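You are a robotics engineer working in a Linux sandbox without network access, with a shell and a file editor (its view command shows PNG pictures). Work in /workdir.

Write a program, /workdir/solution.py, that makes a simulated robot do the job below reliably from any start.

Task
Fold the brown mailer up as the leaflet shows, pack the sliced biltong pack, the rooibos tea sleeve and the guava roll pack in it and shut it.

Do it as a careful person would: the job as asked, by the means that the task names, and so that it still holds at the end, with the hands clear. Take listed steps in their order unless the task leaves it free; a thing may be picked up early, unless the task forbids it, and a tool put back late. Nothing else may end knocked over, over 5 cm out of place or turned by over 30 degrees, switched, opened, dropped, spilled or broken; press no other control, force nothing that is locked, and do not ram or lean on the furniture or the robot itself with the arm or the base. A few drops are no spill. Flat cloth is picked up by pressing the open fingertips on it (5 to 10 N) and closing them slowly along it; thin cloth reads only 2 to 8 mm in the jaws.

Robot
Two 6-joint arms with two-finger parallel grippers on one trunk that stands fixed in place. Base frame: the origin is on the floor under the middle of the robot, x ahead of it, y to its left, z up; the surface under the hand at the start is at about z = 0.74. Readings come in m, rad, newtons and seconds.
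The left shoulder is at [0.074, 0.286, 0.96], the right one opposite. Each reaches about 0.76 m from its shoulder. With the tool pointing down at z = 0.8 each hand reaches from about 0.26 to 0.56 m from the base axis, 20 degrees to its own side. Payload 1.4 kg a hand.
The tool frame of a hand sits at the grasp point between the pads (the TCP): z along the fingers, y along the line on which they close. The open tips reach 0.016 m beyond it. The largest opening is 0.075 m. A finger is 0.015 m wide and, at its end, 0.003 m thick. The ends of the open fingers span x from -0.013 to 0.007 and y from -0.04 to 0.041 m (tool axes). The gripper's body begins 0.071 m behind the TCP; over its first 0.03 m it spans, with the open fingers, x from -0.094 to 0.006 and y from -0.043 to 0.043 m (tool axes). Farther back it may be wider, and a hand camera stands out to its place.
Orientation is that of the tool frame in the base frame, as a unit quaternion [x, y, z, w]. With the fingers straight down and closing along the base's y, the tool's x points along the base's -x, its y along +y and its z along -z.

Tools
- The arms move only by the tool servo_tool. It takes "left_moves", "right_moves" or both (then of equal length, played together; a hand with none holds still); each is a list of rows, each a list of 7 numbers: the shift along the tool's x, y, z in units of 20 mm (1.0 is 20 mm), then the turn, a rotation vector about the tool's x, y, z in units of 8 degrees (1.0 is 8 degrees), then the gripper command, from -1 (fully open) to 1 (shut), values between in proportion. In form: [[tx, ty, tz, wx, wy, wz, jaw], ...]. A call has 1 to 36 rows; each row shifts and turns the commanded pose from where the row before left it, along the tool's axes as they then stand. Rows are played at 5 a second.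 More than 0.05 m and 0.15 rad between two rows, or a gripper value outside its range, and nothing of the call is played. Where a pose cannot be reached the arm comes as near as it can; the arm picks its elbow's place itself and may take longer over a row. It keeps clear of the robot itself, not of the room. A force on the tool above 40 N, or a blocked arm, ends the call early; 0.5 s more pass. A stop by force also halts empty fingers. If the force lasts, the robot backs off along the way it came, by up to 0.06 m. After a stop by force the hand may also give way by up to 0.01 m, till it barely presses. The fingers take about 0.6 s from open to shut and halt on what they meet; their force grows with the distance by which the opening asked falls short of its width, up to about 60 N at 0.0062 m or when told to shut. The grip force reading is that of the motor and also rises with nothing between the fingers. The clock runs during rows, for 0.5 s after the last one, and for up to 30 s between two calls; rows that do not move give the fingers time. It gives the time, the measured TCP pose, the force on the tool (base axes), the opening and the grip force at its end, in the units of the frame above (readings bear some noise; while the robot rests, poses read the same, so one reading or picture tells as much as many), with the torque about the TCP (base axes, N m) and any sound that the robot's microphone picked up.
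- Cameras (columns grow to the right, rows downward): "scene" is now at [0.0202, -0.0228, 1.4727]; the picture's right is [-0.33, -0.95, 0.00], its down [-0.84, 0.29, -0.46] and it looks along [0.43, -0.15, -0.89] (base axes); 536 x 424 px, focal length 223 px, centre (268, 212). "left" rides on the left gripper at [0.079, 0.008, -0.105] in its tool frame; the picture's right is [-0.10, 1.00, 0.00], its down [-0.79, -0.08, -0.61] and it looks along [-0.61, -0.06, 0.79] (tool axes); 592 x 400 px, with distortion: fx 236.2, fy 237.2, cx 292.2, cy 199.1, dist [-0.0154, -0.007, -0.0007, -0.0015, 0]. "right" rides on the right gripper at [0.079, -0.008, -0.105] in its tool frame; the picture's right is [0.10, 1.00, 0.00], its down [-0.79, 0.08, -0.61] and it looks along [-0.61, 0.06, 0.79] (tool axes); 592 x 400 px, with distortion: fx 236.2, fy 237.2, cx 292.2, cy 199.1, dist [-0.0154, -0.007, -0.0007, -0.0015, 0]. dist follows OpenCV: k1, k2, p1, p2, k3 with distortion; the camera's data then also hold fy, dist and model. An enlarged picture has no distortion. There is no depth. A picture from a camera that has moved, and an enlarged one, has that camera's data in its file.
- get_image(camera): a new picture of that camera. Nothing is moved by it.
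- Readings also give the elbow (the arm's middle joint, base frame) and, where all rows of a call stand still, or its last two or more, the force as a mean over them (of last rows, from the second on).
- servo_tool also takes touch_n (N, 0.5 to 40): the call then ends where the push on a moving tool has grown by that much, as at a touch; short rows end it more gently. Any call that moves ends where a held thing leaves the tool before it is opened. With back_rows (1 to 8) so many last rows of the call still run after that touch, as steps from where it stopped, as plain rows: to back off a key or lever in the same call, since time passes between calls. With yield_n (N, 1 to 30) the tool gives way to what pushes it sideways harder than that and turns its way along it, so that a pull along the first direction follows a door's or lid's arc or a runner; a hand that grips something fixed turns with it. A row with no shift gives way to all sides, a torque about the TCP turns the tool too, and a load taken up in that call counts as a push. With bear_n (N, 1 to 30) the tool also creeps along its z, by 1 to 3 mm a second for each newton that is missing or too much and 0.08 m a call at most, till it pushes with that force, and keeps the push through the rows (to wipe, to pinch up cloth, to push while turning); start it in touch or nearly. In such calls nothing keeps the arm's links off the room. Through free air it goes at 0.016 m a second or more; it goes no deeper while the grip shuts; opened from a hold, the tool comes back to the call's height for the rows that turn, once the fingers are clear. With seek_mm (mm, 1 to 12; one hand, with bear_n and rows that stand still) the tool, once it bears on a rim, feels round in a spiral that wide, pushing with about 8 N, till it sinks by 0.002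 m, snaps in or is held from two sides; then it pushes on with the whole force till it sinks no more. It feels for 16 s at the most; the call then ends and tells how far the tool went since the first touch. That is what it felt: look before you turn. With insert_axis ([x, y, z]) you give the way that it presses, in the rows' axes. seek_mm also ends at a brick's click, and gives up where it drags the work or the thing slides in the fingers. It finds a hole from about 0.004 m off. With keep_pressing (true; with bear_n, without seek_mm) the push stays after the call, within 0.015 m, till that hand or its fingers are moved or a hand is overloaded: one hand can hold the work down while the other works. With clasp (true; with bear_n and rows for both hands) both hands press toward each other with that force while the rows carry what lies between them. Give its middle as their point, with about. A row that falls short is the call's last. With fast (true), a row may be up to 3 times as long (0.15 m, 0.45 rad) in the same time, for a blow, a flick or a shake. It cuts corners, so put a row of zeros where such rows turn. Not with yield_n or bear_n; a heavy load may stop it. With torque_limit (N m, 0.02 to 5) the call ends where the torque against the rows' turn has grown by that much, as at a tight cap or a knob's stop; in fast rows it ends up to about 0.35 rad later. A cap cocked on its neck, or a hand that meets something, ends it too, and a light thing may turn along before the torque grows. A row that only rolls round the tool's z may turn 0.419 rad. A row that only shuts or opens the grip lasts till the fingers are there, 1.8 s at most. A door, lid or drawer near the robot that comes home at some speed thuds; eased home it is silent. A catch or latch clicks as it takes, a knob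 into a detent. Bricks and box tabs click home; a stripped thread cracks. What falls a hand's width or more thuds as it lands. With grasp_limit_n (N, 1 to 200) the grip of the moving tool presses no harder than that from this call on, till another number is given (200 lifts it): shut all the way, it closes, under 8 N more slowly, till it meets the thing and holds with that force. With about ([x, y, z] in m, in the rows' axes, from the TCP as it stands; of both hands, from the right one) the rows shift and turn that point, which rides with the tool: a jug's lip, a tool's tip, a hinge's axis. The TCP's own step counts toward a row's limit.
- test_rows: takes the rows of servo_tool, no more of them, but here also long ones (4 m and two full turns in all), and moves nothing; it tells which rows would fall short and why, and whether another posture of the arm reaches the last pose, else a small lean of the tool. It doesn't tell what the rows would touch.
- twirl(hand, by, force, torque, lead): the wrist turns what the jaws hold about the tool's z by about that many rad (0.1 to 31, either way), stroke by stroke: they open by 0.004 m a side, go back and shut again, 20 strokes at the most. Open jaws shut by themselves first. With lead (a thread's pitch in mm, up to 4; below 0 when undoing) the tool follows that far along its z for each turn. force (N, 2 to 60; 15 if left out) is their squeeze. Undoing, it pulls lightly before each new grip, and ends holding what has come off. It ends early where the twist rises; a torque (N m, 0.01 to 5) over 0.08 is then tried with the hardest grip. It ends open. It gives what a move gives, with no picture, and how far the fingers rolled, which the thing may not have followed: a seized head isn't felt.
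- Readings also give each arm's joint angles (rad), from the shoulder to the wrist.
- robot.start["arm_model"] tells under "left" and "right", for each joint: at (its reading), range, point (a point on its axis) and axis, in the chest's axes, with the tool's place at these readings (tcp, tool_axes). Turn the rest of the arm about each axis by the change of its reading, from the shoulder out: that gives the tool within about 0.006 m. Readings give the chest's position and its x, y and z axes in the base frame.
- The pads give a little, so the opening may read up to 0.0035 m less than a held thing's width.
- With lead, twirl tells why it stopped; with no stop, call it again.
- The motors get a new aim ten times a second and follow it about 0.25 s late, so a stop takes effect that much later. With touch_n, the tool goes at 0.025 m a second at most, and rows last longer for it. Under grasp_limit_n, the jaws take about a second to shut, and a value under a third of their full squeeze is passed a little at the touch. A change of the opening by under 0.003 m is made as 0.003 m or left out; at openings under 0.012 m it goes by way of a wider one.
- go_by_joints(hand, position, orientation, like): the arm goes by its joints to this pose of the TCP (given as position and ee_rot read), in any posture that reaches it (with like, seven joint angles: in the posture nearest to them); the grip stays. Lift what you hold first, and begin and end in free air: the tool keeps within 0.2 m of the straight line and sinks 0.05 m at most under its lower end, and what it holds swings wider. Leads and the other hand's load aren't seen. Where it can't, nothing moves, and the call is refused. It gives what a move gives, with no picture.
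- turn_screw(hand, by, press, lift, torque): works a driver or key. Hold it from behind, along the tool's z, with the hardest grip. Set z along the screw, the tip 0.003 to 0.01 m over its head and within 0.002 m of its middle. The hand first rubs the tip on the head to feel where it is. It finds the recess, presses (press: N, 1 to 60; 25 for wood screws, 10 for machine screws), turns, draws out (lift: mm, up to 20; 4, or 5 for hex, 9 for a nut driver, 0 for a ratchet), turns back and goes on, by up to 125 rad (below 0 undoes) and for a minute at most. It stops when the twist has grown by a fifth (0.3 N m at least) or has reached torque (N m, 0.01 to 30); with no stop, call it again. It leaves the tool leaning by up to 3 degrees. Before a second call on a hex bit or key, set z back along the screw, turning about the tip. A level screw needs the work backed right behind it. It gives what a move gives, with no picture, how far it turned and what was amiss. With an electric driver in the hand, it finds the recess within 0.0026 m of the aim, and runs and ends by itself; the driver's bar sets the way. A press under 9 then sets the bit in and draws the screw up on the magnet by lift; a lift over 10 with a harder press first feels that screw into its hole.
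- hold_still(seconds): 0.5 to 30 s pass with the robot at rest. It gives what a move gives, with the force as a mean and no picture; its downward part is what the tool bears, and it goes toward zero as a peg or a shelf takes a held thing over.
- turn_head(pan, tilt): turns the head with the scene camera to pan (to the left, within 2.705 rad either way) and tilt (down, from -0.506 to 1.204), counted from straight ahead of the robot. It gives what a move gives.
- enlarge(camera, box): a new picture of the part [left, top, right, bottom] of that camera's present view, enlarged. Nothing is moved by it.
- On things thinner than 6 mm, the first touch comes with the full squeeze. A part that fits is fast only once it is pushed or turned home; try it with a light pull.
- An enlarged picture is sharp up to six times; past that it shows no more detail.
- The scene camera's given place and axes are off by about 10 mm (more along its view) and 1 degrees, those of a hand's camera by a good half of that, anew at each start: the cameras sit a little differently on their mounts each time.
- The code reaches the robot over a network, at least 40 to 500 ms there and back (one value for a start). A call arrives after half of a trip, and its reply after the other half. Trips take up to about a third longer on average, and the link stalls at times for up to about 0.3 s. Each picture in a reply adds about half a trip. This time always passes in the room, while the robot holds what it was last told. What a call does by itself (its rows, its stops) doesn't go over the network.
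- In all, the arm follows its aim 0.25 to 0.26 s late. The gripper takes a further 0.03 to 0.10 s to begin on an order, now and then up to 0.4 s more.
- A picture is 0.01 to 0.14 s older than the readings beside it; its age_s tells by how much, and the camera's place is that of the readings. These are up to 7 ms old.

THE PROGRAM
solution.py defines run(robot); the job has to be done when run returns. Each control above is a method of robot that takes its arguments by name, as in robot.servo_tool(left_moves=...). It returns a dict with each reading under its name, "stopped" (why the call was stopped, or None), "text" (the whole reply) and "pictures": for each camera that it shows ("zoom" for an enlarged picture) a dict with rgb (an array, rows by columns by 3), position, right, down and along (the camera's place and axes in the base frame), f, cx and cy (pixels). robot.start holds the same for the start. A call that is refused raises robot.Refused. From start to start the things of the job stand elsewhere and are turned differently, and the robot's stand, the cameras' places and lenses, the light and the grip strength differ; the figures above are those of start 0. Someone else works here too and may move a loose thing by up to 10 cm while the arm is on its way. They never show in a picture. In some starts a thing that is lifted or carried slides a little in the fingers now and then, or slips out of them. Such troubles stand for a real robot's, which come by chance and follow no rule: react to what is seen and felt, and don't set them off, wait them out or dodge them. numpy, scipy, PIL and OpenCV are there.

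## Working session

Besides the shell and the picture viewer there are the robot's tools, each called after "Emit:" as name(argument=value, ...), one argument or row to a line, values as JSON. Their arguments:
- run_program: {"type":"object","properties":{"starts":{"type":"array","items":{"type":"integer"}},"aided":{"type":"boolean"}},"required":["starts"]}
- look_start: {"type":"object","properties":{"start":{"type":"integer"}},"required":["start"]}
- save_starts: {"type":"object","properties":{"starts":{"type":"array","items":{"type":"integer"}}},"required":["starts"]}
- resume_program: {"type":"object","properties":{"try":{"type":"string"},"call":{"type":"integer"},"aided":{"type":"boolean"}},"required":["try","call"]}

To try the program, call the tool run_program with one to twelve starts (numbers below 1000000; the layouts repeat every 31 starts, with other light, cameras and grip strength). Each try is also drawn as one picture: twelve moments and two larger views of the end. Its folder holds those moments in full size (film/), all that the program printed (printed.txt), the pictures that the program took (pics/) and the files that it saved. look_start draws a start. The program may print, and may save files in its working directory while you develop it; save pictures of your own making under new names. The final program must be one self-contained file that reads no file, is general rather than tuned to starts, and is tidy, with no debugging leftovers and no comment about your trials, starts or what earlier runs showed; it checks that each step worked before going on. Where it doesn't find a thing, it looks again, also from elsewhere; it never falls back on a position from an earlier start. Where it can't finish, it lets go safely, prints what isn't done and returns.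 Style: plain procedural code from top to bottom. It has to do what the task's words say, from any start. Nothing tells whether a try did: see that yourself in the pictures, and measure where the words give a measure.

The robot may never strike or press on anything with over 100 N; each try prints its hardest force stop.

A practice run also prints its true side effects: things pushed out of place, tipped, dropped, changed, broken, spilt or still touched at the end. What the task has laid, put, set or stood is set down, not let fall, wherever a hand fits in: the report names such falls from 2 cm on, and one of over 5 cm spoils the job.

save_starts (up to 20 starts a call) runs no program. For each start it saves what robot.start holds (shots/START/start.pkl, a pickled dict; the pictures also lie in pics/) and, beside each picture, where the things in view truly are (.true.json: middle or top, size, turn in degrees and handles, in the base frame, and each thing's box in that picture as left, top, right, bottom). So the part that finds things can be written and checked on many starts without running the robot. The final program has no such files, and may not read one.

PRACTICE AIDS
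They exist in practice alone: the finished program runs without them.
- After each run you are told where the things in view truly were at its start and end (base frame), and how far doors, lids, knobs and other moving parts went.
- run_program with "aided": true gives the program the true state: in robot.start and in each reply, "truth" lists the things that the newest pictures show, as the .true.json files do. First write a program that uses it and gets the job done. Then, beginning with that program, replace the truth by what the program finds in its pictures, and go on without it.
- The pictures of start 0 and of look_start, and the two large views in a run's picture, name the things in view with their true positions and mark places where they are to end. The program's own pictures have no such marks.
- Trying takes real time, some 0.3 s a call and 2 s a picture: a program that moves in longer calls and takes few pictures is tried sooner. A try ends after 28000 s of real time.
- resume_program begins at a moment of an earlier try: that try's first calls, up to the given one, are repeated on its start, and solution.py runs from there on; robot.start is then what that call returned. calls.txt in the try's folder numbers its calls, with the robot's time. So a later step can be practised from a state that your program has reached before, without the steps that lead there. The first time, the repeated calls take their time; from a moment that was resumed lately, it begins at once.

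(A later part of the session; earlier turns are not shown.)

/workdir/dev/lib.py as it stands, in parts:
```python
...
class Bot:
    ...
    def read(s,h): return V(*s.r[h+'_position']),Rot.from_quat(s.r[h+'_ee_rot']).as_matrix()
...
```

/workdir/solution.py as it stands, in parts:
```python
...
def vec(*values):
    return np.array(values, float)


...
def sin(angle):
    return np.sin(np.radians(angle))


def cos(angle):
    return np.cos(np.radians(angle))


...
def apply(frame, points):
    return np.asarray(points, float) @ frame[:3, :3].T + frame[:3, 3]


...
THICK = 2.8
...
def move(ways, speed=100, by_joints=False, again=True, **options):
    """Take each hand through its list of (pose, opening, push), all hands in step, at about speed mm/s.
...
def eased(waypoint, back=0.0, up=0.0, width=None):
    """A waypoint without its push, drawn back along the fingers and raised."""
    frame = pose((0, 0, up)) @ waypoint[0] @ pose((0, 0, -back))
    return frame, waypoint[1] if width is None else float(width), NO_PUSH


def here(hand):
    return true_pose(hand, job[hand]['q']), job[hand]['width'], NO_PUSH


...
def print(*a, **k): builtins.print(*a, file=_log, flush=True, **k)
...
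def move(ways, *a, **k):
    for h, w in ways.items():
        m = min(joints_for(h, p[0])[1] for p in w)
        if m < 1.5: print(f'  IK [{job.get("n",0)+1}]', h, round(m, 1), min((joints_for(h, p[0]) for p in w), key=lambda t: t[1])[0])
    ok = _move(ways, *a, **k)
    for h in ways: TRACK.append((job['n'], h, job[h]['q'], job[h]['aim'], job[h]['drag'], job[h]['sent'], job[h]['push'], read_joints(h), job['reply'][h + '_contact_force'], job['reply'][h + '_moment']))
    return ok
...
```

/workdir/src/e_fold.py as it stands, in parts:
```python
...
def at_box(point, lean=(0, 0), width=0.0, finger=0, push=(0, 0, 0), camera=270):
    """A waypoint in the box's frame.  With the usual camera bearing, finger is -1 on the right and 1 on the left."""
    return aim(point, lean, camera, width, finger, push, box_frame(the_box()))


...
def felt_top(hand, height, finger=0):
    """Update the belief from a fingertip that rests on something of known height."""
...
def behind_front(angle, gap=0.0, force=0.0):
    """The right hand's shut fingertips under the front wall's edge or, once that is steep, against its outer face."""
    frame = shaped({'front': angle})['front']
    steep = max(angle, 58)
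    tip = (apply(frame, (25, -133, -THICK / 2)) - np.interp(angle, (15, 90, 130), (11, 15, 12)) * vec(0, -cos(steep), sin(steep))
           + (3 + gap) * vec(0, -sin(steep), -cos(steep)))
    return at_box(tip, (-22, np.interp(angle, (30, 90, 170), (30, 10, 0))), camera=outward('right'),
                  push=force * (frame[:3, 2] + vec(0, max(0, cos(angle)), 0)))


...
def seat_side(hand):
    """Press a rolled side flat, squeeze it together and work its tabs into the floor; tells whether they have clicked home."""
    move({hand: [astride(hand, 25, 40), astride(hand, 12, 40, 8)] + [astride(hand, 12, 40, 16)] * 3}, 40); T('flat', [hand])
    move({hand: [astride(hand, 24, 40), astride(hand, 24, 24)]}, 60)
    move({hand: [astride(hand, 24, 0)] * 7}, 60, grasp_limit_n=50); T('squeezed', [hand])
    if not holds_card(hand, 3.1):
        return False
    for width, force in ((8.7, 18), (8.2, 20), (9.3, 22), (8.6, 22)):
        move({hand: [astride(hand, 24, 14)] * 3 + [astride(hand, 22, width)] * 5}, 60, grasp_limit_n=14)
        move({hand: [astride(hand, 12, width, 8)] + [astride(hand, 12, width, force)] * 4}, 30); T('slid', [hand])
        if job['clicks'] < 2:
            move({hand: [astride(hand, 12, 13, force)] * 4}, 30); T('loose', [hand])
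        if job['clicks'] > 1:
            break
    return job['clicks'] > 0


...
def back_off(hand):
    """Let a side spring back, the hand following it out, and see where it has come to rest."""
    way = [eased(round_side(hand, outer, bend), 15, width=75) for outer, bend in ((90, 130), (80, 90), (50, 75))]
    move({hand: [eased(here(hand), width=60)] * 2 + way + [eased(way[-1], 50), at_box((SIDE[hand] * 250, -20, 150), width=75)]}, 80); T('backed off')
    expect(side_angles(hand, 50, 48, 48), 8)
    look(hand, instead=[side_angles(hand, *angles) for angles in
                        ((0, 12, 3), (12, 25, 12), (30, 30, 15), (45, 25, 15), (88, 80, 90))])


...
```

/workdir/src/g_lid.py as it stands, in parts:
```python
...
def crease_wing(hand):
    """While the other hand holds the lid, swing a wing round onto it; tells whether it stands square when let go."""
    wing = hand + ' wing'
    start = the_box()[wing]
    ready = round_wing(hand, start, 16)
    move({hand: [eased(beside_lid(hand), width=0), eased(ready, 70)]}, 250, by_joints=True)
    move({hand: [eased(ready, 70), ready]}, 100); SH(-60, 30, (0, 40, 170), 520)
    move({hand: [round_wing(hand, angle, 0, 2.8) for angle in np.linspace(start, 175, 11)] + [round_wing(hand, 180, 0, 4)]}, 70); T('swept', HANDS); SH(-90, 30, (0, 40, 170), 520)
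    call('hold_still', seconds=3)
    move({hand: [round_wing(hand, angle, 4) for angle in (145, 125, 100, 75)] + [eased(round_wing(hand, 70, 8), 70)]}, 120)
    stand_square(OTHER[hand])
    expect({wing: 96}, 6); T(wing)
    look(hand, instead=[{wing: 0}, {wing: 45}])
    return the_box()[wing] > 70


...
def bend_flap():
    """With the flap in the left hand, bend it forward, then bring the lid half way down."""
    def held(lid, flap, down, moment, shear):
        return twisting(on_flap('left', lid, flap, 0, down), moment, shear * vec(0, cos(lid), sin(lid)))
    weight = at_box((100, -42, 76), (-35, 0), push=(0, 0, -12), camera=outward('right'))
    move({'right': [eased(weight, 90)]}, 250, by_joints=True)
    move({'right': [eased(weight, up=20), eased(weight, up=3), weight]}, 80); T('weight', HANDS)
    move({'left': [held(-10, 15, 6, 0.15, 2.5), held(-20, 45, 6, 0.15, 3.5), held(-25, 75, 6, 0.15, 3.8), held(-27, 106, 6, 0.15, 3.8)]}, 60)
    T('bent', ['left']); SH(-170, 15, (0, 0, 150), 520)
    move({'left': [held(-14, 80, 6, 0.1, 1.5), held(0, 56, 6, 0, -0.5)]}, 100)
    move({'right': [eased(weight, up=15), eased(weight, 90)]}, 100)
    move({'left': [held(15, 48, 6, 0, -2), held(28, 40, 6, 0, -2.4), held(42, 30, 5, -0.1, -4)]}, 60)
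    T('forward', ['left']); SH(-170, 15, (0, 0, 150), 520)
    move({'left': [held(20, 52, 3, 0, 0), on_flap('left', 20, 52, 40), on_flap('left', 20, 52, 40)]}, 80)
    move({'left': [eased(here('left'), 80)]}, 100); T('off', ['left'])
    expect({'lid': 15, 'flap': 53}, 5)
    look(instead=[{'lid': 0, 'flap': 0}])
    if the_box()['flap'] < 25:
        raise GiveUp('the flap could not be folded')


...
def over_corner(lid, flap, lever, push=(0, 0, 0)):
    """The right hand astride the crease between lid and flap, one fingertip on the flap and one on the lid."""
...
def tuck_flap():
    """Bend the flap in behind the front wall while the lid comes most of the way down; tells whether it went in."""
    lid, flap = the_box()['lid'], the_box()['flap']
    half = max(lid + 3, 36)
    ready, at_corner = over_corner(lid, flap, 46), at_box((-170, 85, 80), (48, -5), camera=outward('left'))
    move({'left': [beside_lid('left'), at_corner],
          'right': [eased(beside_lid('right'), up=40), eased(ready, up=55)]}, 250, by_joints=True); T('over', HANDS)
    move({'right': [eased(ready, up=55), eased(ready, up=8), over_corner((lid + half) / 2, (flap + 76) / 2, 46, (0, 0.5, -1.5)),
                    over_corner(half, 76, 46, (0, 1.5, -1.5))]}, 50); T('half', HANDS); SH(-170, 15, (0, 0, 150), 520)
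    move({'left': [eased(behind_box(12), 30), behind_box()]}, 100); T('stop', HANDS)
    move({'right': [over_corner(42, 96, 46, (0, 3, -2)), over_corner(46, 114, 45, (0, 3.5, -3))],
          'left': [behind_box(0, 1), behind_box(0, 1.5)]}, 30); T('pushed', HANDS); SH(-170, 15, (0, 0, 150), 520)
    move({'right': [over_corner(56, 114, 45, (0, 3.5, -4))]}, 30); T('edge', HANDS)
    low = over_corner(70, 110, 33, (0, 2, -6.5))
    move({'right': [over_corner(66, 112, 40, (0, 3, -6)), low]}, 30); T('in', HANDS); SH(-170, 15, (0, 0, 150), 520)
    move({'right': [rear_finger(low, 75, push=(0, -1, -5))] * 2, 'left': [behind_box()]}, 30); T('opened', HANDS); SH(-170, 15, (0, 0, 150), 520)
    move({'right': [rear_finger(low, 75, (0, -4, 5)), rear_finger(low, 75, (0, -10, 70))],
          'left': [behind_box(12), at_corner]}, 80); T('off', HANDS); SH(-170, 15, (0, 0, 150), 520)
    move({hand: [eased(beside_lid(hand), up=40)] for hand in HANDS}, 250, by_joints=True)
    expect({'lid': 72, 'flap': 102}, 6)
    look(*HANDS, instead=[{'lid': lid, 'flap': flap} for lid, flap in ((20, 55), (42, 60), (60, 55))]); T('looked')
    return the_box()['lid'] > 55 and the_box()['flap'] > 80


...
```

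```bash
cd /workdir && python - <<'E'
def sub(p,a,b):
    s=open(p).read(); assert s.count(a)==1,(p,a); open(p,'w').write(s.replace(a,b))
sub('src/e_fold.py',"""    tip = (apply(frame, (25, -133, -THICK / 2)) - np.interp(angle, (15, 90, 130), (11, 15, 12)) * vec(0, -cos(steep), sin(steep))
""","""    tip = (apply(frame, (25, -133, -THICK / 2))
           - np.interp(angle, (15, 90, 130), (11, 15, 12)) * vec(0, -cos(steep), sin(steep))
""")
sub('src/e_fold.py','Press a rolled side flat, squeeze it together and work its tabs into the floor; tells whether they have clicked home.','Flatten and squeeze a rolled side and work its tabs into the floor; tells whether they have clicked home.')
sub('src/e_fold.py',"""    move({hand: [eased(here(hand), width=60)] * 2 + way + [eased(way[-1], 50), at_box(""","""    move({hand: [eased(here(hand), width=60)] * 2 + way
          + [eased(way[-1], 50), at_box(""")
sub('src/g_lid.py',"""for angle in np.linspace(start, 175, 11)] + [round_wing""","""for angle in np.linspace(start, 175, 11)]
          + [round_wing""")
sub('src/g_lid.py',"""held(-20, 45, 6, 0.15, 3.5), held(-25""","""held(-20, 45, 6, 0.15, 3.5),
                   held(-25""")
sub('src/g_lid.py',"""    move({'right': [eased(ready, up=55), eased(ready, up=8), over_corner(""","""    move({'right': [eased(ready, up=55), eased(ready, up=8),
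                    over_corner(""")
E
python dev/strip.py; sed -n '350p;879p;1231p' solution.py; grep -n '; ' solution.py | grep -v '"""' ; python -m pyflakes solution.py 2>/dev/null; python - <<'E'
import ast,re
s=open('/workdir/solution.py').read(); t=ast.parse(s)
names=[n.name for n in t.body if isinstance(n,(ast.FunctionDef,ast.ClassDef))]+[x.id for n in t.body if isinstance(n,ast.Assign) for y in n.targets for x in ast.walk(y) if isinstance(x,ast.Name)]
print('unused',[n for n in names if len(re.findall(r'\b'+n+r'\b',s))<2])
import builtins
defined=set(names)|set(dir(builtins))|{'np','cv2','re','Rotation','cKDTree','map_coordinates'}
for f in [n for n in t.body if isinstance(n,ast.FunctionDef)]:
    st={x.id for x in ast.walk(f) if isinstance(x,ast.Name) and isinstance(x.ctx,ast.Store)}
    args={a.arg for x in ast.walk(f) if isinstance(x,ast.arguments) for a in x.args+x.kwonlyargs+[y for y in (x.vararg,x.kwarg) if y]}
    inner={x.name for x in ast.walk(f) if isinstance(x,(ast.FunctionDef,ast.ExceptHandler))}
    ld={x.id for x in ast.walk(f) if isinstance(x,ast.Name) and isinstance(x.ctx,ast.Load)}
    if ld-st-args-inner-defined: print('undefined',f.name,ld-st-args-inner-defined)
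    if (st|args)-ld-{'_'}: print('unused local',f.name,(st|args)-ld-{'_'})
E
grep -n "truth\|open(\|pickle\|print" solution.py
```

```text
1936 lines; long: [] semi: [350, 879, 1231]
    Tells whether they got through; after a stop by force the rest is tried once more, slowly.
    instead lists other angles that some creases may have; one of them is taken if it fits the pictures better.
    felt_top(hand, 0, -s); felt_top(other, THICK)
350:    Tells whether they got through; after a stop by force the rest is tried once more, slowly.
879:    instead lists other angles that some creases may have; one of them is taken if it fits the pictures better.
1231:    felt_top(hand, 0, -s); felt_top(other, THICK)
unused ['run']
759:    """Whether what lies at a spot is the named pack; of the red ones, only the rooibos has white print."""
770:    white_print = -np.corrcoef(redness, seen(view, 'light', top))[0, 1] if mottled else 0
771:    return white_print > 0.75 if 'rooibos' in name else white_print < 0.6
1932:            print(f'Stopped: {trouble}.  Not done:', ', '.join(name for name, _ in STEPS[done:]) + '.')
1934:    print('The mailer is folded, packed and shut.')
```

```bash
cd /workdir && grep -n "felt_top(hand, 0, -s)" -B6 -A6 src/e_fold.py; wc -l solution.py
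```

```text
100-        return pad_on_edge(hand, crease, panel, point, angle, gap, push or (0, 0, 0))
101-    held = holding(other, -45 * s, point[1], (s * press / 2, 0, -12))
102-    go_to({other: held, hand: pad(0, 8)}, 90)
103-    move({other: [eased(held, up=8), eased(held, up=2), held],
104-          hand: [eased(pad(0, 9), up=12), eased(pad(0, 9), up=5), pad(0, 9, 0, 0, 6)]}, 100)
105-    T('down', [hand])
106:    felt_top(hand, 0, -s); felt_top(other, THICK)
107-    move({hand: [pad(0, -3, press, 0, 7.5), pad(0, -3, press + 1, 0, 5), pad(0, -3, press, 0, 0)]}, 20)
108-    T('pressed', [hand])
109-    move({hand: [pad(angle, -3, press, resists * min(1, angle / 10), 0) for angle in np.linspace(0, top, 7)[1:]]}, 35)
110-    T('lifted', [hand])
111-    held_on = s * miss_at_box(hand)[0] > -8
112-    move({hand: [pad(top, 0), pad(0.8 * top, 18)]}, 80)
1934 solution.py
```

```bash
cd /workdir && python - <<'E'
p='src/e_fold.py'
s=open(p).read()
s=s.replace("    felt_top(hand, 0, -s); felt_top(other, THICK)\n","    felt_top(hand, 0, -s)\n    felt_top(other, THICK)\n")
open(p,'w').write(s)
E
python dev/strip.py; grep -n ";" solution.py | head -30; wc -l solution.py; cp solution.py dev/final_v1.py
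```

```text
1937 lines; long: [] semi: [350, 879]
350:    Tells whether they got through; after a stop by force the rest is tried once more, slowly.
384:    """Send the rows that lead through these states of the arms; tells whether all of them were played."""
464:    """A new view; a hand is first given time to stop swinging."""
492:    """How much the view shows of a colour at points of the room; not a number where it doesn't look."""
669:    """Update the belief from a view of the box; tells whether the box's outline was found in it."""
706:    """Search a view for a box of this shape, turned in any of these ways; gives its place, or None."""
752:    """Whether a patch may be the top of the named pack; share gives how much of a colour it has."""
759:    """Whether what lies at a spot is the named pack; of the red ones, only the rooibos has white print."""
775:    """Search a view for a pack lying on the table; gives how well it fits and its spot (x, y, yaw)."""
823:    """Push down at a waypoint till the hand rests on something; gives how much higher than expected that is."""
857:    """Find the box anew in a picture of the whole scene; tells whether it was found."""
879:    instead lists other angles that some creases may have; one of them is taken if it fits the pictures better.
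900:    """Look at the flat blank from many postures to learn where the hands truly are; tells whether that has worked."""
957:    """Slide the blank under two pressing hands; they go farther, as they slip on it."""
992:    """Look over the table, with the arms in one place after another; tells whether all these packs were found."""
1016:    """Hover over a pack till the hand's camera sees it where it was thought to lie; gives the hand."""
1167:    """Go to a waypoint and, if the hand comes to rest off it, aim beyond it; gives what was aimed at."""
1213:    """The pad of the open hand's outer finger at the end of a panel; the push is along the panel, off it and down."""
1222:    """Raise a flat panel by the friction of a pad pressed against its end; tells whether the pad kept its hold."""
1273:    """Lay a back ear over onto its wall, so that it stands up when let go; tells whether it does."""
1298:    """Bend a side's end up a little, so that a finger gets under it later; tells whether that has worked."""
1317:    """A firm grip on a back ear with the wall at some angle; the fingers lean by that angle less the slant."""
1360:    """With one hand under the front edge, press the floor down with the other; tells whether the wall has risen."""
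1380:    """Press the front wall down over the floor and keep it there a while; tells whether it stands up when let go."""
1424:    """While the other hand holds the front wall, swing its ear round; tells whether the two were pinched together."""
1442:    """Crease both front ears, then draw the box toward the robot; the left hand is left holding the front wall."""
1460:    """Turn the back wall upright hand over hand by its ears; the left hand is left holding it and the box."""
1506:    """One finger on either face of a rolled side; low down, the palm bears on the side's top."""
1511:    """Get behind a side, wherever it has come to rest, and raise its outer wall; gives how far its end is bent."""
1538:    """Flatten and squeeze a rolled side and work its tabs into the floor; tells whether they have clicked home."""
1935 solution.py
```

Emit:
run_program(
  starts=[200,203,206,209,212,215],
)

```text
start 200: the program ran to its end; ended at 734 s after 372 calls; force stops 0; side effects: none; picture: runs/105_start200/film.png
truly, at the start (base frame, m): brown mailer middle [0.44, 0.078, 0.741], turned -64.0 degrees; sliced biltong pack middle [0.314, 0.469, 0.748], turned -47.0 degrees; brown mailer inside top [0.443, 0.08, 0.743], turned -64.0 degrees; rooibos tea sleeve middle [0.301, -0.386, 0.749], turned -14.0 degrees; guava roll pack middle [0.317, -0.187, 0.748], turned -126.0 degrees; brown mailer left outer wall middle [0.378, 0.204, 0.741], turned to 0.0 degrees (shut 90.0, open 0.0); brown mailer left front ear middle [0.297, 0.151, 0.741], turned to -0.0 degrees (shut 90.0, open 0.0); brown mailer left wall top middle [0.361, 0.24, 0.741], turned to 0.0 degrees (shut 90.0, open 0.0); brown mailer left inner wall middle [0.344, 0.275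, 0.741], turned to 0.0 degrees (shut 90.0, open 0.0); brown mailer left back ear middle [0.471, 0.235, 0.741], turned to 0.0 degrees (shut 90.0, open 0.0); brown mailer front wall middle [0.352, 0.036, 0.741], turned to 0.0 degrees (shut 90.0, open 0.0); brown mailer back wall middle [0.528, 0.121, 0.741], turned to -0.0 degrees (shut 90.0, open 0.0); brown mailer left lid wing middle [0.562, 0.271, 0.741], turned to 0.0 degrees (shut 90.0, open 0.0); brown mailer right front ear middle [0.409, -0.079, 0.741], turned to -0.0 degrees (shut 90.0, open 0.0); brown mailer lid middle [0.614, 0.163, 0.741], turned to -0.0 degrees (shut 90.0, open 0.0); brown mailer right outer wall middle [0.501, -0.048, 0.741], turned to 0.0 degrees (shut 90.0, open 0.0)
truly, at the end (base frame, m): brown mailer right wall top middle [0.405, -0.097, 0.814], turned to 90.9 degrees (shut 90.0, open 0.0); brown mailer left wall top middle [0.405, 0.104, 0.814], turned to 92.6 degrees (shut 90.0, open 0.0); brown mailer right outer wall middle [0.405, -0.1, 0.778], turned to 89.6 degrees (shut 90.0, open 0.0); brown mailer right lid wing middle [0.406, -0.084, 0.785], turned to 99.5 degrees (shut 90.0, open 0.0); brown mailer left outer wall middle [0.405, 0.107, 0.778], turned to 89.6 degrees (shut 90.0, open 0.0); brown mailer left lid wing middle [0.407, 0.091, 0.785], turned to 99.3 degrees (shut 90.0, open 0.0); brown mailer right inner wall middle [0.405, -0.093, 0.778], turned to 88.5 degrees (shut 90.0, open 0.0); brown mailer left inner wall middle [0.405, 0.1, 0.778], turned to 86.8 degrees (shut 90.0, open 0.0); brown mailer lid middle [0.406, 0.003, 0.812], turned to 91.5 degrees (shut 90.0, open 0.0); brown mailer front wall middle [0.343, 0.003, 0.778], turned to 89.4 degrees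 (shut 90.0, open 0.0); brown mailer tuck flap middle [0.346, 0.003, 0.777], turned to 88.2 degrees (shut 90.0, open 0.0); brown mailer back wall middle [0.466, 0.003, 0.778], turned to 90.8 degrees (shut 90.0, open 0.0)
truly, parts that move: brown mailer left outer wall turns from 90 (shut) to 0 (open) degrees: 0 at the start, 0 to 90.3 on the way, 89.6 at the end; brown mailer left front ear turns from 90 (shut) to 0 (open) degrees: -0 at the start, -77.7 to 172 on the way, 89.6 at the end; brown mailer left wall top turns from 90 (shut) to 0 (open) degrees: 0 at the start, 0 to 99.2 on the way, 92.6 at the end; brown mailer left inner wall turns from 90 (shut) to 0 (open) degrees: 0 at the start, 0 to 110.2 on the way, 86.8 at the end; brown mailer left back ear turns from 90 (shut) to 0 (open) degrees: 0 at the start, 0 to 172 on the way, 89.6 at the end; brown mailer front wall turns from 90 (shut) to 0 (open) degrees: 0 at the start, 0 to 161.1 on the way, 89.4 at the end; brown mailer back wall turns from 90 (shut) to 0 (open) degrees: -0 at the start, -0 to 91 on the way, 90.8 at the end; brown mailer left lid wing turns from 90 (shut) to 0 (open) degrees: 0 at the start, -1.2 to 172 on the way, 99.3 at the end
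The mailer is folded, packed and shut.

start 203: the program ran to its end; ended at 735 s after 371 calls; force stops 0; side effects: none; picture: runs/105_start203/film.png
truly, at the start (base frame, m): brown mailer middle [0.352, -0.11, 0.741], turned -111.0 degrees; sliced biltong pack middle [0.4, 0.258, 0.748], turned 118.0 degrees; brown mailer inside top [0.355, -0.112, 0.743], turned -111.0 degrees; rooibos tea sleeve middle [0.479, -0.383, 0.749], turned 142.0 degrees; guava roll pack middle [0.493, -0.521, 0.748], turned 70.0 degrees; brown mailer right outer wall middle [0.301, -0.241, 0.741], turned to 0.0 degrees (shut 90.0, open 0.0); brown mailer right wall top middle [0.286, -0.278, 0.741], turned to 0.0 degrees (shut 90.0, open 0.0); brown mailer right inner wall middle [0.272, -0.314, 0.741], turned to 0.0 degrees (shut 90.0, open 0.0); brown mailer left front ear middle [0.308, 0.044, 0.741], turned to -0.0 degrees (shut 90.0, open 0.0); brown mailer right back ear middle [0.395, -0.264, 0.741], turned to 0.0 degrees (shut 90.0, open 0.0); brown mailer right front ear middle [0.215, -0.194, 0.741], turned to -0.0 degrees (shut 90.0, open 0.0); brown mailer front wall middle [0.261, -0.075, 0.741], turned to 0.0 degrees (shut 90.0, open 0.0); brown mailer left outer wall middle [0.403, 0.02, 0.741], turned to 0.0 degrees (shut 90.0, open 0.0); brown mailer left wall top middle [0.417, 0.057, 0.741], turned to 0.0 degrees (shut 90.0, open 0.0); brown mailer left inner wall middle [0.431, 0.094, 0.741], turned to 0.0 degrees (shut 90.0, open 0.0); brown mailer back wall middle [0.443, -0.146, 0.741], turned to -0.0 degrees (shut 90.0, open 0.0)
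truly, at the end (base frame, m): brown mailer left wall top middle [0.401, 0.095, 0.815], turned to 88.7 degrees (shut 90.0, open 0.0); brown mailer right wall top middle [0.396, -0.106, 0.814], turned to 92.5 degrees (shut 90.0, open 0.0); brown mailer left outer wall middle [0.401, 0.098, 0.778], turned to 89.6 degrees (shut 90.0, open 0.0); brown mailer left lid wing middle [0.402, 0.082, 0.785], turned to 99.3 degrees (shut 90.0, open 0.0); brown mailer right outer wall middle [0.396, -0.109, 0.778], turned to 89.6 degrees (shut 90.0, open 0.0); brown mailer left inner wall middle [0.401, 0.091, 0.779], turned to 90.7 degrees (shut 90.0, open 0.0); brown mailer right lid wing middle [0.398, -0.093, 0.785], turned to 99.3 degrees (shut 90.0, open 0.0); brown mailer right inner wall middle [0.396, -0.102, 0.778], turned to 86.9 degrees (shut 90.0, open 0.0); brown mailer lid middle [0.399, -0.005, 0.812], turned to 91.5 degrees (shut 90.0, open 0.0); brown mailer front wall middle [0.337, -0.004, 0.778], turned to 89.3 degrees (shut 90.0, open 0.0); brown mailer tuck flap middle [0.34, -0.004, 0.777], turned to 88.2 degrees (shut 90.0, open 0.0); brown mailer back wall middle [0.459, -0.007, 0.778], turned to 90.8 degrees (shut 90.0, open 0.0)
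truly, parts that move: brown mailer right outer wall turns from 90 (shut) to 0 (open) degrees: 0 at the start, 0 to 90.3 on the way, 89.6 at the end; brown mailer right wall top turns from 90 (shut) to 0 (open) degrees: 0 at the start, 0 to 98.7 on the way, 92.5 at the end; brown mailer right inner wall turns from 90 (shut) to 0 (open) degrees: 0 at the start, 0 to 111.8 on the way, 86.9 at the end; brown mailer left front ear turns from 90 (shut) to 0 (open) degrees: -0 at the start, -77.3 to 172 on the way, 89.6 at the end; brown mailer right back ear turns from 90 (shut) to 0 (open) degrees: 0 at the start, 0 to 172 on the way, 89.6 at the end; brown mailer right front ear turns from 90 (shut) to 0 (open) degrees: -0 at the start, -77.3 to 172 on the way, 89.7 at the end; brown mailer front wall turns from 90 (shut) to 0 (open) degrees: 0 at the start, 0 to 161 on the way, 89.3 at the end; brown mailer left outer wall turns from 90 (shut) to 0 (open) degrees: 0 at the start, 0 to 90.2 on the way, 89.6 at the end
The mailer is folded, packed and shut.

start 206: the program ran to its end; ended at 803 s after 376 calls; force stops 0; side effects: none; picture: runs/105_start206/film.png
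truly, at the start (base frame, m): brown mailer middle [0.338, -0.005, 0.741], turned -90.0 degrees; sliced biltong pack middle [0.489, 0.254, 0.748], turned 97.0 degrees; brown mailer inside top [0.342, -0.005, 0.743], turned -90.0 degrees; rooibos tea sleeve middle [0.555, -0.252, 0.749], turned 84.0 degrees; guava roll pack middle [0.264, -0.362, 0.748], turned -164.0 degrees; brown mailer right inner wall middle [0.338, -0.224, 0.741], turned to 0.0 degrees (shut 90.0, open 0.0); brown mailer right wall top middle [0.338, -0.185, 0.741], turned to 0.0 degrees (shut 90.0, open 0.0); brown mailer right outer wall middle [0.338, -0.145, 0.741], turned to -0.0 degrees (shut 90.0, open 0.0); brown mailer right front ear middle [0.241, -0.132, 0.741], turned to -0.0 degrees (shut 90.0, open 0.0); brown mailer right back ear middle [0.435, -0.132, 0.741], turned to 0.0 degrees (shut 90.0, open 0.0); brown mailer left front ear middle [0.241, 0.123, 0.741], turned to -0.0 degrees (shut 90.0, open 0.0); brown mailer front wall middle [0.24, -0.005, 0.741], turned to 0.0 degrees (shut 90.0, open 0.0); brown mailer left outer wall middle [0.338, 0.135, 0.741], turned to 0.0 degrees (shut 90.0, open 0.0); brown mailer left wall top middle [0.338, 0.175, 0.741], turned to 0.0 degrees (shut 90.0, open 0.0); brown mailer right lid wing middle [0.533, -0.124, 0.741], turned to 0.0 degrees (shut 90.0, open 0.0); brown mailer left inner wall middle [0.338, 0.214, 0.741], turned to 0.0 degrees (shut 90.0, open 0.0)
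truly, at the end (base frame, m): brown mailer middle [0.406, -0.009, 0.741], turned -89.0 degrees; brown mailer right wall top middle [0.408, -0.109, 0.814], turned to 92.7 degrees (shut 90.0, open 0.0); brown mailer left wall top middle [0.405, 0.091, 0.814], turned to 92.0 degrees (shut 90.0, open 0.0); brown mailer right front ear middle [0.374, -0.109, 0.777], turned to 89.7 degrees (shut 90.0, open 0.0); brown mailer right outer wall middle [0.408, -0.112, 0.778], turned to 89.6 degrees (shut 90.0, open 0.0); brown mailer left front ear middle [0.37, 0.091, 0.777], turned to 89.7 degrees (shut 90.0, open 0.0); brown mailer right lid wing middle [0.409, -0.096, 0.785], turned to 99.6 degrees (shut 90.0, open 0.0); brown mailer left outer wall middle [0.405, 0.095, 0.778], turned to 89.6 degrees (shut 90.0, open 0.0); brown mailer right inner wall middle [0.408, -0.105, 0.778], turned to 86.8 degrees (shut 90.0, open 0.0); brown mailer left lid wing middle [0.406, 0.079, 0.785], turned to 99.8 degrees (shut 90.0, open 0.0); brown mailer left inner wall middle [0.405, 0.088, 0.778], turned to 87.5 degrees (shut 90.0, open 0.0); brown mailer lid middle [0.407, -0.009, 0.812], turned to 91.3 degrees (shut 90.0, open 0.0); brown mailer front wall middle [0.345, -0.01, 0.778], turned to 89.3 degrees (shut 90.0, open 0.0); brown mailer tuck flap middle [0.348, -0.01, 0.777], turned to 88.3 degrees (shut 90.0, open 0.0); brown mailer back wall middle [0.467, -0.008, 0.778], turned to 90.9 degrees (shut 90.0, open 0.0)
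truly, parts that move: brown mailer right inner wall turns from 90 (shut) to 0 (open) degrees: 0 at the start, 0 to 110.9 on the way, 86.8 at the end; brown mailer right wall top turns from 90 (shut) to 0 (open) degrees: 0 at the start, 0 to 98.4 on the way, 92.7 at the end; brown mailer right outer wall turns from 90 (shut) to 0 (open) degrees: -0 at the start, -0 to 90.3 on the way, 89.6 at the end; brown mailer right front ear turns from 90 (shut) to 0 (open) degrees: -0 at the start, -77.1 to 172 on the way, 89.7 at the end; brown mailer right back ear turns from 90 (shut) to 0 (open) degrees: 0 at the start, 0 to 172 on the way, 89.6 at the end; brown mailer left front ear turns from 90 (shut) to 0 (open) degrees: -0 at the start, -77.1 to 172 on the way, 89.7 at the end; brown mailer front wall turns from 90 (shut) to 0 (open) degrees: 0 at the start, 0 to 160.9 on the way, 89.3 at the end; brown mailer left outer wall turns from 90 (shut) to 0 (open) degrees: 0 at the start, 0 to 90.3 on the way, 89.6 at the end
The mailer is folded, packed and shut.

start 209: the program ran to its end; ended at 760 s after 392 calls; force stops 0; side effects: none; picture: runs/105_start209/film.png
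truly, at the start (base frame, m): brown mailer middle [0.38, -0.112, 0.741], turned -90.0 degrees; sliced biltong pack middle [0.539, 0.203, 0.748], turned 106.0 degrees; brown mailer inside top [0.384, -0.112, 0.743], turned -90.0 degrees; rooibos tea sleeve middle [0.356, -0.645, 0.749], turned 47.0 degrees; guava roll pack middle [0.221, -0.44, 0.748], turned -77.0 degrees; brown mailer right front ear middle [0.283, -0.239, 0.741], turned to -0.0 degrees (shut 90.0, open 0.0); brown mailer right inner wall middle [0.379, -0.331, 0.741], turned to 0.0 degrees (shut 90.0, open 0.0); brown mailer right wall top middle [0.379, -0.291, 0.741], turned to 0.0 degrees (shut 90.0, open 0.0); brown mailer right outer wall middle [0.38, -0.252, 0.741], turned to -0.0 degrees (shut 90.0, open 0.0); brown mailer left inner wall middle [0.381, 0.108, 0.741], turned to 0.0 degrees (shut 90.0, open 0.0); brown mailer right back ear middle [0.476, -0.24, 0.741], turned to 0.0 degrees (shut 90.0, open 0.0); brown mailer front wall middle [0.282, -0.111, 0.741], turned to 0.0 degrees (shut 90.0, open 0.0); brown mailer left wall top middle [0.381, 0.068, 0.741], turned to 0.0 degrees (shut 90.0, open 0.0); brown mailer back wall middle [0.478, -0.112, 0.741], turned to -0.0 degrees (shut 90.0, open 0.0); brown mailer left outer wall middle [0.381, 0.028, 0.741], turned to 0.0 degrees (shut 90.0, open 0.0); brown mailer left front ear middle [0.284, 0.016, 0.741], turned to -0.0 degrees (shut 90.0, open 0.0)
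truly, at the end (base frame, m): brown mailer right wall top middle [0.397, -0.098, 0.814], turned to 92.7 degrees (shut 90.0, open 0.0); brown mailer left wall top middle [0.398, 0.102, 0.815], turned to 89.9 degrees (shut 90.0, open 0.0); brown mailer right front ear middle [0.363, -0.098, 0.777], turned to 89.6 degrees (shut 90.0, open 0.0); brown mailer left front ear middle [0.364, 0.102, 0.777], turned to 89.7 degrees (shut 90.0, open 0.0); brown mailer right outer wall middle [0.397, -0.102, 0.778], turned to 89.6 degrees (shut 90.0, open 0.0); brown mailer right lid wing middle [0.398, -0.086, 0.785], turned to 99.1 degrees (shut 90.0, open 0.0); brown mailer left outer wall middle [0.398, 0.105, 0.778], turned to 89.6 degrees (shut 90.0, open 0.0); brown mailer left lid wing middle [0.399, 0.089, 0.785], turned to 99.1 degrees (shut 90.0, open 0.0); brown mailer right inner wall middle [0.397, -0.095, 0.778], turned to 86.7 degrees (shut 90.0, open 0.0); brown mailer left inner wall middle [0.398, 0.098, 0.779], turned to 89.6 degrees (shut 90.0, open 0.0); brown mailer lid middle [0.398, 0.002, 0.812], turned to 91.2 degrees (shut 90.0, open 0.0); brown mailer front wall middle [0.336, 0.002, 0.778], turned to 89.3 degrees (shut 90.0, open 0.0); brown mailer tuck flap middle [0.339, 0.002, 0.777], turned to 88.4 degrees (shut 90.0, open 0.0); brown mailer back wall middle [0.458, 0.001, 0.778], turned to 91.0 degrees (shut 90.0, open 0.0)
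truly, parts that move: brown mailer right front ear turns from 90 (shut) to 0 (open) degrees: -0 at the start, -77.2 to 172.1 on the way, 89.6 at the end; brown mailer right inner wall turns from 90 (shut) to 0 (open) degrees: 0 at the start, 0 to 110.8 on the way, 86.7 at the end; brown mailer right wall top turns from 90 (shut) to 0 (open) degrees: 0 at the start, 0 to 98.4 on the way, 92.7 at the end; brown mailer right outer wall turns from 90 (shut) to 0 (open) degrees: -0 at the start, -0 to 90.3 on the way, 89.6 at the end; brown mailer left inner wall turns from 90 (shut) to 0 (open) degrees: 0 at the start, -0.1 to 110.1 on the way, 89.6 at the end; brown mailer right back ear turns from 90 (shut) to 0 (open) degrees: 0 at the start, 0 to 172 on the way, 89.6 at the end; brown mailer front wall turns from 90 (shut) to 0 (open) degrees: 0 at the start, 0 to 160.9 on the way, 89.3 at the end; brown mailer left wall top turns from 90 (shut) to 0 (open) degrees: 0 at the start, 0 to 98.6 on the way, 89.9 at the end
The mailer is folded, packed and shut.

start 212: the program ran to its end; ended at 736 s after 365 calls; force stops 0; side effects: none; picture: runs/105_start212/film.png
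truly, at the start (base frame, m): brown mailer middle [0.364, 0.018, 0.741], turned -109.0 degrees; sliced biltong pack middle [0.476, 0.338, 0.748], turned 4.0 degrees; brown mailer inside top [0.368, 0.016, 0.743], turned -109.0 degrees; rooibos tea sleeve middle [0.521, -0.291, 0.749], turned 32.0 degrees; guava roll pack middle [0.232, -0.412, 0.748], turned -163.0 degrees; brown mailer right inner wall middle [0.293, -0.19, 0.741], turned to 0.0 degrees (shut 90.0, open 0.0); brown mailer right wall top middle [0.305, -0.152, 0.741], turned to 0.0 degrees (shut 90.0, open 0.0); brown mailer right outer wall middle [0.318, -0.115, 0.741], turned to -0.0 degrees (shut 90.0, open 0.0); brown mailer right back ear middle [0.414, -0.134, 0.741], turned to 0.0 degrees (shut 90.0, open 0.0); brown mailer right front ear middle [0.231, -0.072, 0.741], turned to -0.0 degrees (shut 90.0, open 0.0); brown mailer right lid wing middle [0.509, -0.159, 0.741], turned to 0.0 degrees (shut 90.0, open 0.0); brown mailer front wall middle [0.271, 0.049, 0.741], turned to 0.0 degrees (shut 90.0, open 0.0); brown mailer left front ear middle [0.314, 0.17, 0.741], turned to -0.0 degrees (shut 90.0, open 0.0); brown mailer back wall middle [0.457, -0.014, 0.741], turned to -0.0 degrees (shut 90.0, open 0.0); brown mailer left outer wall middle [0.409, 0.15, 0.741], turned to 0.0 degrees (shut 90.0, open 0.0); brown mailer left wall top middle [0.422, 0.188, 0.741], turned to 0.0 degrees (shut 90.0, open 0.0)
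truly, at the end (base frame, m): brown mailer middle [0.412, -0.008, 0.741], turned -88.0 degrees; brown mailer right wall top middle [0.416, -0.108, 0.814], turned to 91.1 degrees (shut 90.0, open 0.0); brown mailer left wall top middle [0.408, 0.092, 0.814], turned to 91.2 degrees (shut 90.0, open 0.0); brown mailer right front ear middle [0.382, -0.11, 0.777], turned to 89.6 degrees (shut 90.0, open 0.0); brown mailer left front ear middle [0.373, 0.09, 0.777], turned to 89.7 degrees (shut 90.0, open 0.0); brown mailer right outer wall middle [0.416, -0.112, 0.778], turned to 89.6 degrees (shut 90.0, open 0.0); brown mailer right lid wing middle [0.417, -0.096, 0.785], turned to 99.4 degrees (shut 90.0, open 0.0); brown mailer left outer wall middle [0.407, 0.095, 0.778], turned to 89.6 degrees (shut 90.0, open 0.0); brown mailer left lid wing middle [0.409, 0.079, 0.785], turned to 99.4 degrees (shut 90.0, open 0.0); brown mailer right inner wall middle [0.416, -0.105, 0.778], turned to 88.3 degrees (shut 90.0, open 0.0); brown mailer left inner wall middle [0.408, 0.088, 0.778], turned to 88.2 degrees (shut 90.0, open 0.0); brown mailer lid middle [0.412, -0.008, 0.812], turned to 91.2 degrees (shut 90.0, open 0.0); brown mailer front wall middle [0.35, -0.011, 0.778], turned to 89.3 degrees (shut 90.0, open 0.0); brown mailer tuck flap middle [0.353, -0.011, 0.777], turned to 88.5 degrees (shut 90.0, open 0.0); brown mailer back wall middle [0.472, -0.006, 0.778], turned to 91.0 degrees (shut 90.0, open 0.0)
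truly, parts that move: brown mailer right inner wall turns from 90 (shut) to 0 (open) degrees: 0 at the start, -0.1 to 110.2 on the way, 88.3 at the end; brown mailer right wall top turns from 90 (shut) to 0 (open) degrees: 0 at the start, 0 to 98.6 on the way, 91.1 at the end; brown mailer right outer wall turns from 90 (shut) to 0 (open) degrees: -0 at the start, -0 to 90.2 on the way, 89.6 at the end; brown mailer right back ear turns from 90 (shut) to 0 (open) degrees: 0 at the start, 0 to 172 on the way, 89.6 at the end; brown mailer right front ear turns from 90 (shut) to 0 (open) degrees: -0 at the start, -77.3 to 172.1 on the way, 89.6 at the end; brown mailer right lid wing turns from 90 (shut) to 0 (open) degrees: 0 at the start, 0 to 172 on the way, 99.4 at the end; brown mailer front wall turns from 90 (shut) to 0 (open) degrees: 0 at the start, 0 to 161 on the way, 89.3 at the end; brown mailer left front ear turns from 90 (shut) to 0 (open) degrees: -0 at the start, -77.3 to 172 on the way, 89.7 at the end
The mailer is folded, packed and shut.

start 215: the program ran to its end; ended at 774 s after 357 calls; force stops 0; side effects: none; picture: runs/105_start215/film.png
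truly, at the start (base frame, m): brown mailer middle [0.405, -0.014, 0.741], turned -89.0 degrees; sliced biltong pack middle [0.619, 0.365, 0.748], turned -82.0 degrees; brown mailer inside top [0.409, -0.014, 0.743], turned -89.0 degrees; rooibos tea sleeve middle [0.627, -0.298, 0.749], turned 152.0 degrees; guava roll pack middle [0.371, -0.407, 0.748], turned -63.0 degrees; brown mailer left front ear middle [0.306, 0.111, 0.741], turned to -0.0 degrees (shut 90.0, open 0.0); brown mailer left outer wall middle [0.402, 0.126, 0.741], turned to 0.0 degrees (shut 90.0, open 0.0); brown mailer left wall top middle [0.401, 0.165, 0.741], turned to 0.0 degrees (shut 90.0, open 0.0); brown mailer front wall middle [0.308, -0.017, 0.741], turned to 0.0 degrees (shut 90.0, open 0.0); brown mailer left inner wall middle [0.4, 0.205, 0.741], turned to 0.0 degrees (shut 90.0, open 0.0); brown mailer right front ear middle [0.312, -0.144, 0.741], turned to -0.0 degrees (shut 90.0, open 0.0); brown mailer left back ear middle [0.499, 0.116, 0.741], turned to 0.0 degrees (shut 90.0, open 0.0); brown mailer right outer wall middle [0.409, -0.154, 0.741], turned to -0.0 degrees (shut 90.0, open 0.0); brown mailer right wall top middle [0.41, -0.194, 0.741], turned to 0.0 degrees (shut 90.0, open 0.0); brown mailer right inner wall middle [0.411, -0.233, 0.741], turned to 0.0 degrees (shut 90.0, open 0.0); brown mailer back wall middle [0.504, -0.012, 0.741], turned to -0.0 degrees (shut 90.0, open 0.0)
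truly, at the end (base frame, m): brown mailer right wall top middle [0.409, -0.089, 0.814], turned to 92.8 degrees (shut 90.0, open 0.0); brown mailer left wall top middle [0.405, 0.111, 0.814], turned to 92.8 degrees (shut 90.0, open 0.0); brown mailer right outer wall middle [0.409, -0.093, 0.778], turned to 89.7 degrees (shut 90.0, open 0.0); brown mailer right lid wing middle [0.411, -0.076, 0.785], turned to 99.7 degrees (shut 90.0, open 0.0); brown mailer right inner wall middle [0.409, -0.085, 0.778], turned to 86.6 degrees (shut 90.0, open 0.0); brown mailer left outer wall middle [0.405, 0.114, 0.778], turned to 89.7 degrees (shut 90.0, open 0.0); brown mailer left lid wing middle [0.407, 0.099, 0.785], turned to 97.6 degrees (shut 90.0, open 0.0); brown mailer left inner wall middle [0.406, 0.107, 0.778], turned to 86.6 degrees (shut 90.0, open 0.0); brown mailer lid middle [0.408, 0.011, 0.812], turned to 91.5 degrees (shut 90.0, open 0.0); brown mailer front wall middle [0.346, 0.01, 0.778], turned to 89.6 degrees (shut 90.0, open 0.0); brown mailer tuck flap middle [0.349, 0.01, 0.777], turned to 88.1 degrees (shut 90.0, open 0.0); brown mailer back wall middle [0.468, 0.012, 0.778], turned to 90.7 degrees (shut 90.0, open 0.0)
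truly, parts that move: brown mailer left front ear turns from 90 (shut) to 0 (open) degrees: -0 at the start, -78.3 to 172 on the way, 90 at the end; brown mailer left outer wall turns from 90 (shut) to 0 (open) degrees: 0 at the start, 0 to 90.4 on the way, 89.7 at the end; brown mailer left wall top turns from 90 (shut) to 0 (open) degrees: 0 at the start, 0 to 98.5 on the way, 92.8 at the end; brown mailer front wall turns from 90 (shut) to 0 (open) degrees: 0 at the start, 0 to 161.3 on the way, 89.6 at the end; brown mailer left inner wall turns from 90 (shut) to 0 (open) degrees: 0 at the start, 0 to 112.3 on the way, 86.6 at the end; brown mailer right front ear turns from 90 (shut) to 0 (open) degrees: -0 at the start, -78.3 to 172 on the way, 90 at the end; brown mailer left back ear turns from 90 (shut) to 0 (open) degrees: 0 at the start, 0 to 172 on the way, 89.6 at the end; brown mailer right outer wall turns from 90 (shut) to 0 (open) degrees: -0 at the start, -0 to 90.3 on the way, 89.7 at the end
The mailer is folded, packed and shut.
```

View /workdir/runs/105_start200/film.png

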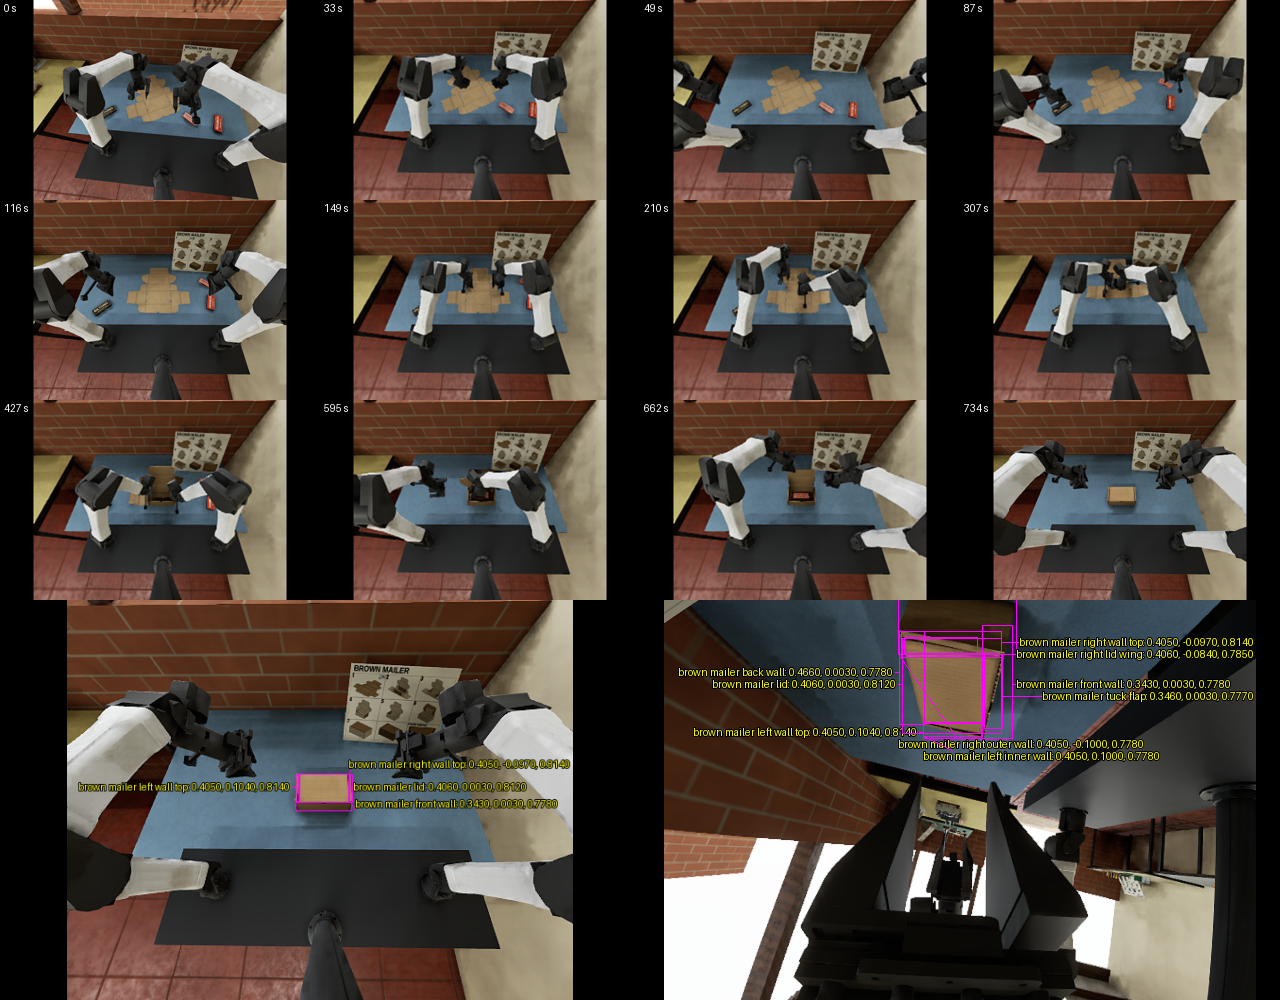

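```bash
cd /workdir; for d in runs/105_*; do echo $d; cat $d/printed.txt; ls $d/pics | tail -4; ls $d; done; ls runs/105_start200/film; tail -30 runs/105_start200/calls.txt | cut -c1-200
```

```text
runs/105_start200
The mailer is folded, packed and shut.
415_left.json
415_left.png
418_right.json
418_right.png
calls.txt
film
film.png
pics
printed.txt
solution.py
runs/105_start203
The mailer is folded, packed and shut.
414_left.json
414_left.png
416_right.json
416_right.png
calls.txt
film
film.png
pics
printed.txt
solution.py
runs/105_start206
The mailer is folded, packed and shut.
421_left.json
421_left.png
423_right.json
423_right.png
calls.txt
film
film.png
pics
printed.txt
solution.py
runs/105_start209
The mailer is folded, packed and shut.
436_left.json
436_left.png
438_right.json
438_right.png
calls.txt
film
film.png
pics
printed.txt
solution.py
runs/105_start212
The mailer is folded, packed and shut.
409_left.json
409_left.png
411_right.json
411_right.png
calls.txt
film
film.png
pics
printed.txt
solution.py
runs/105_start215
The mailer is folded, packed and shut.
400_left.json
400_left.png
402_right.json
402_right.png
calls.txt
film
film.png
pics
printed.txt
solution.py
00_0s.png
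01_33s.png
02_49s.png
03_87s.png
04_116s.png
05_149s.png
06_210s.png
07_307s.png
08_427s.png
09_595s.png
10_662s.png
11_734s.png
343 683.1 s servo_tool
344 684.8 s servo_tool
345 684.9 s enlarge
346 687.7 s servo_tool
347 691.6 s servo_tool
348 694.0 s servo_tool
349 697.0 s servo_tool
350 698.8 s servo_tool
351 701.6 s servo_tool
352 702.5 s go_by_joints
353 703.3 s go_by_joints
354 705.4 s servo_tool
355 706.9 s servo_tool
356 709.8 s servo_tool
357 711.7 s servo_tool
358 711.8 s enlarge
359 713.4 s hold_still
360 713.6 s get_image
361 715.2 s hold_still
362 715.4 s get_image
363 717.8 s servo_tool
364 720.9 s servo_tool
365 723.2 s servo_tool
366 724.9 s servo_tool
367 730.5 s hold_still
368 730.7 s enlarge
369 732.3 s hold_still
370 732.5 s get_image
371 734.1 s hold_still
372 734.2 s get_image
```

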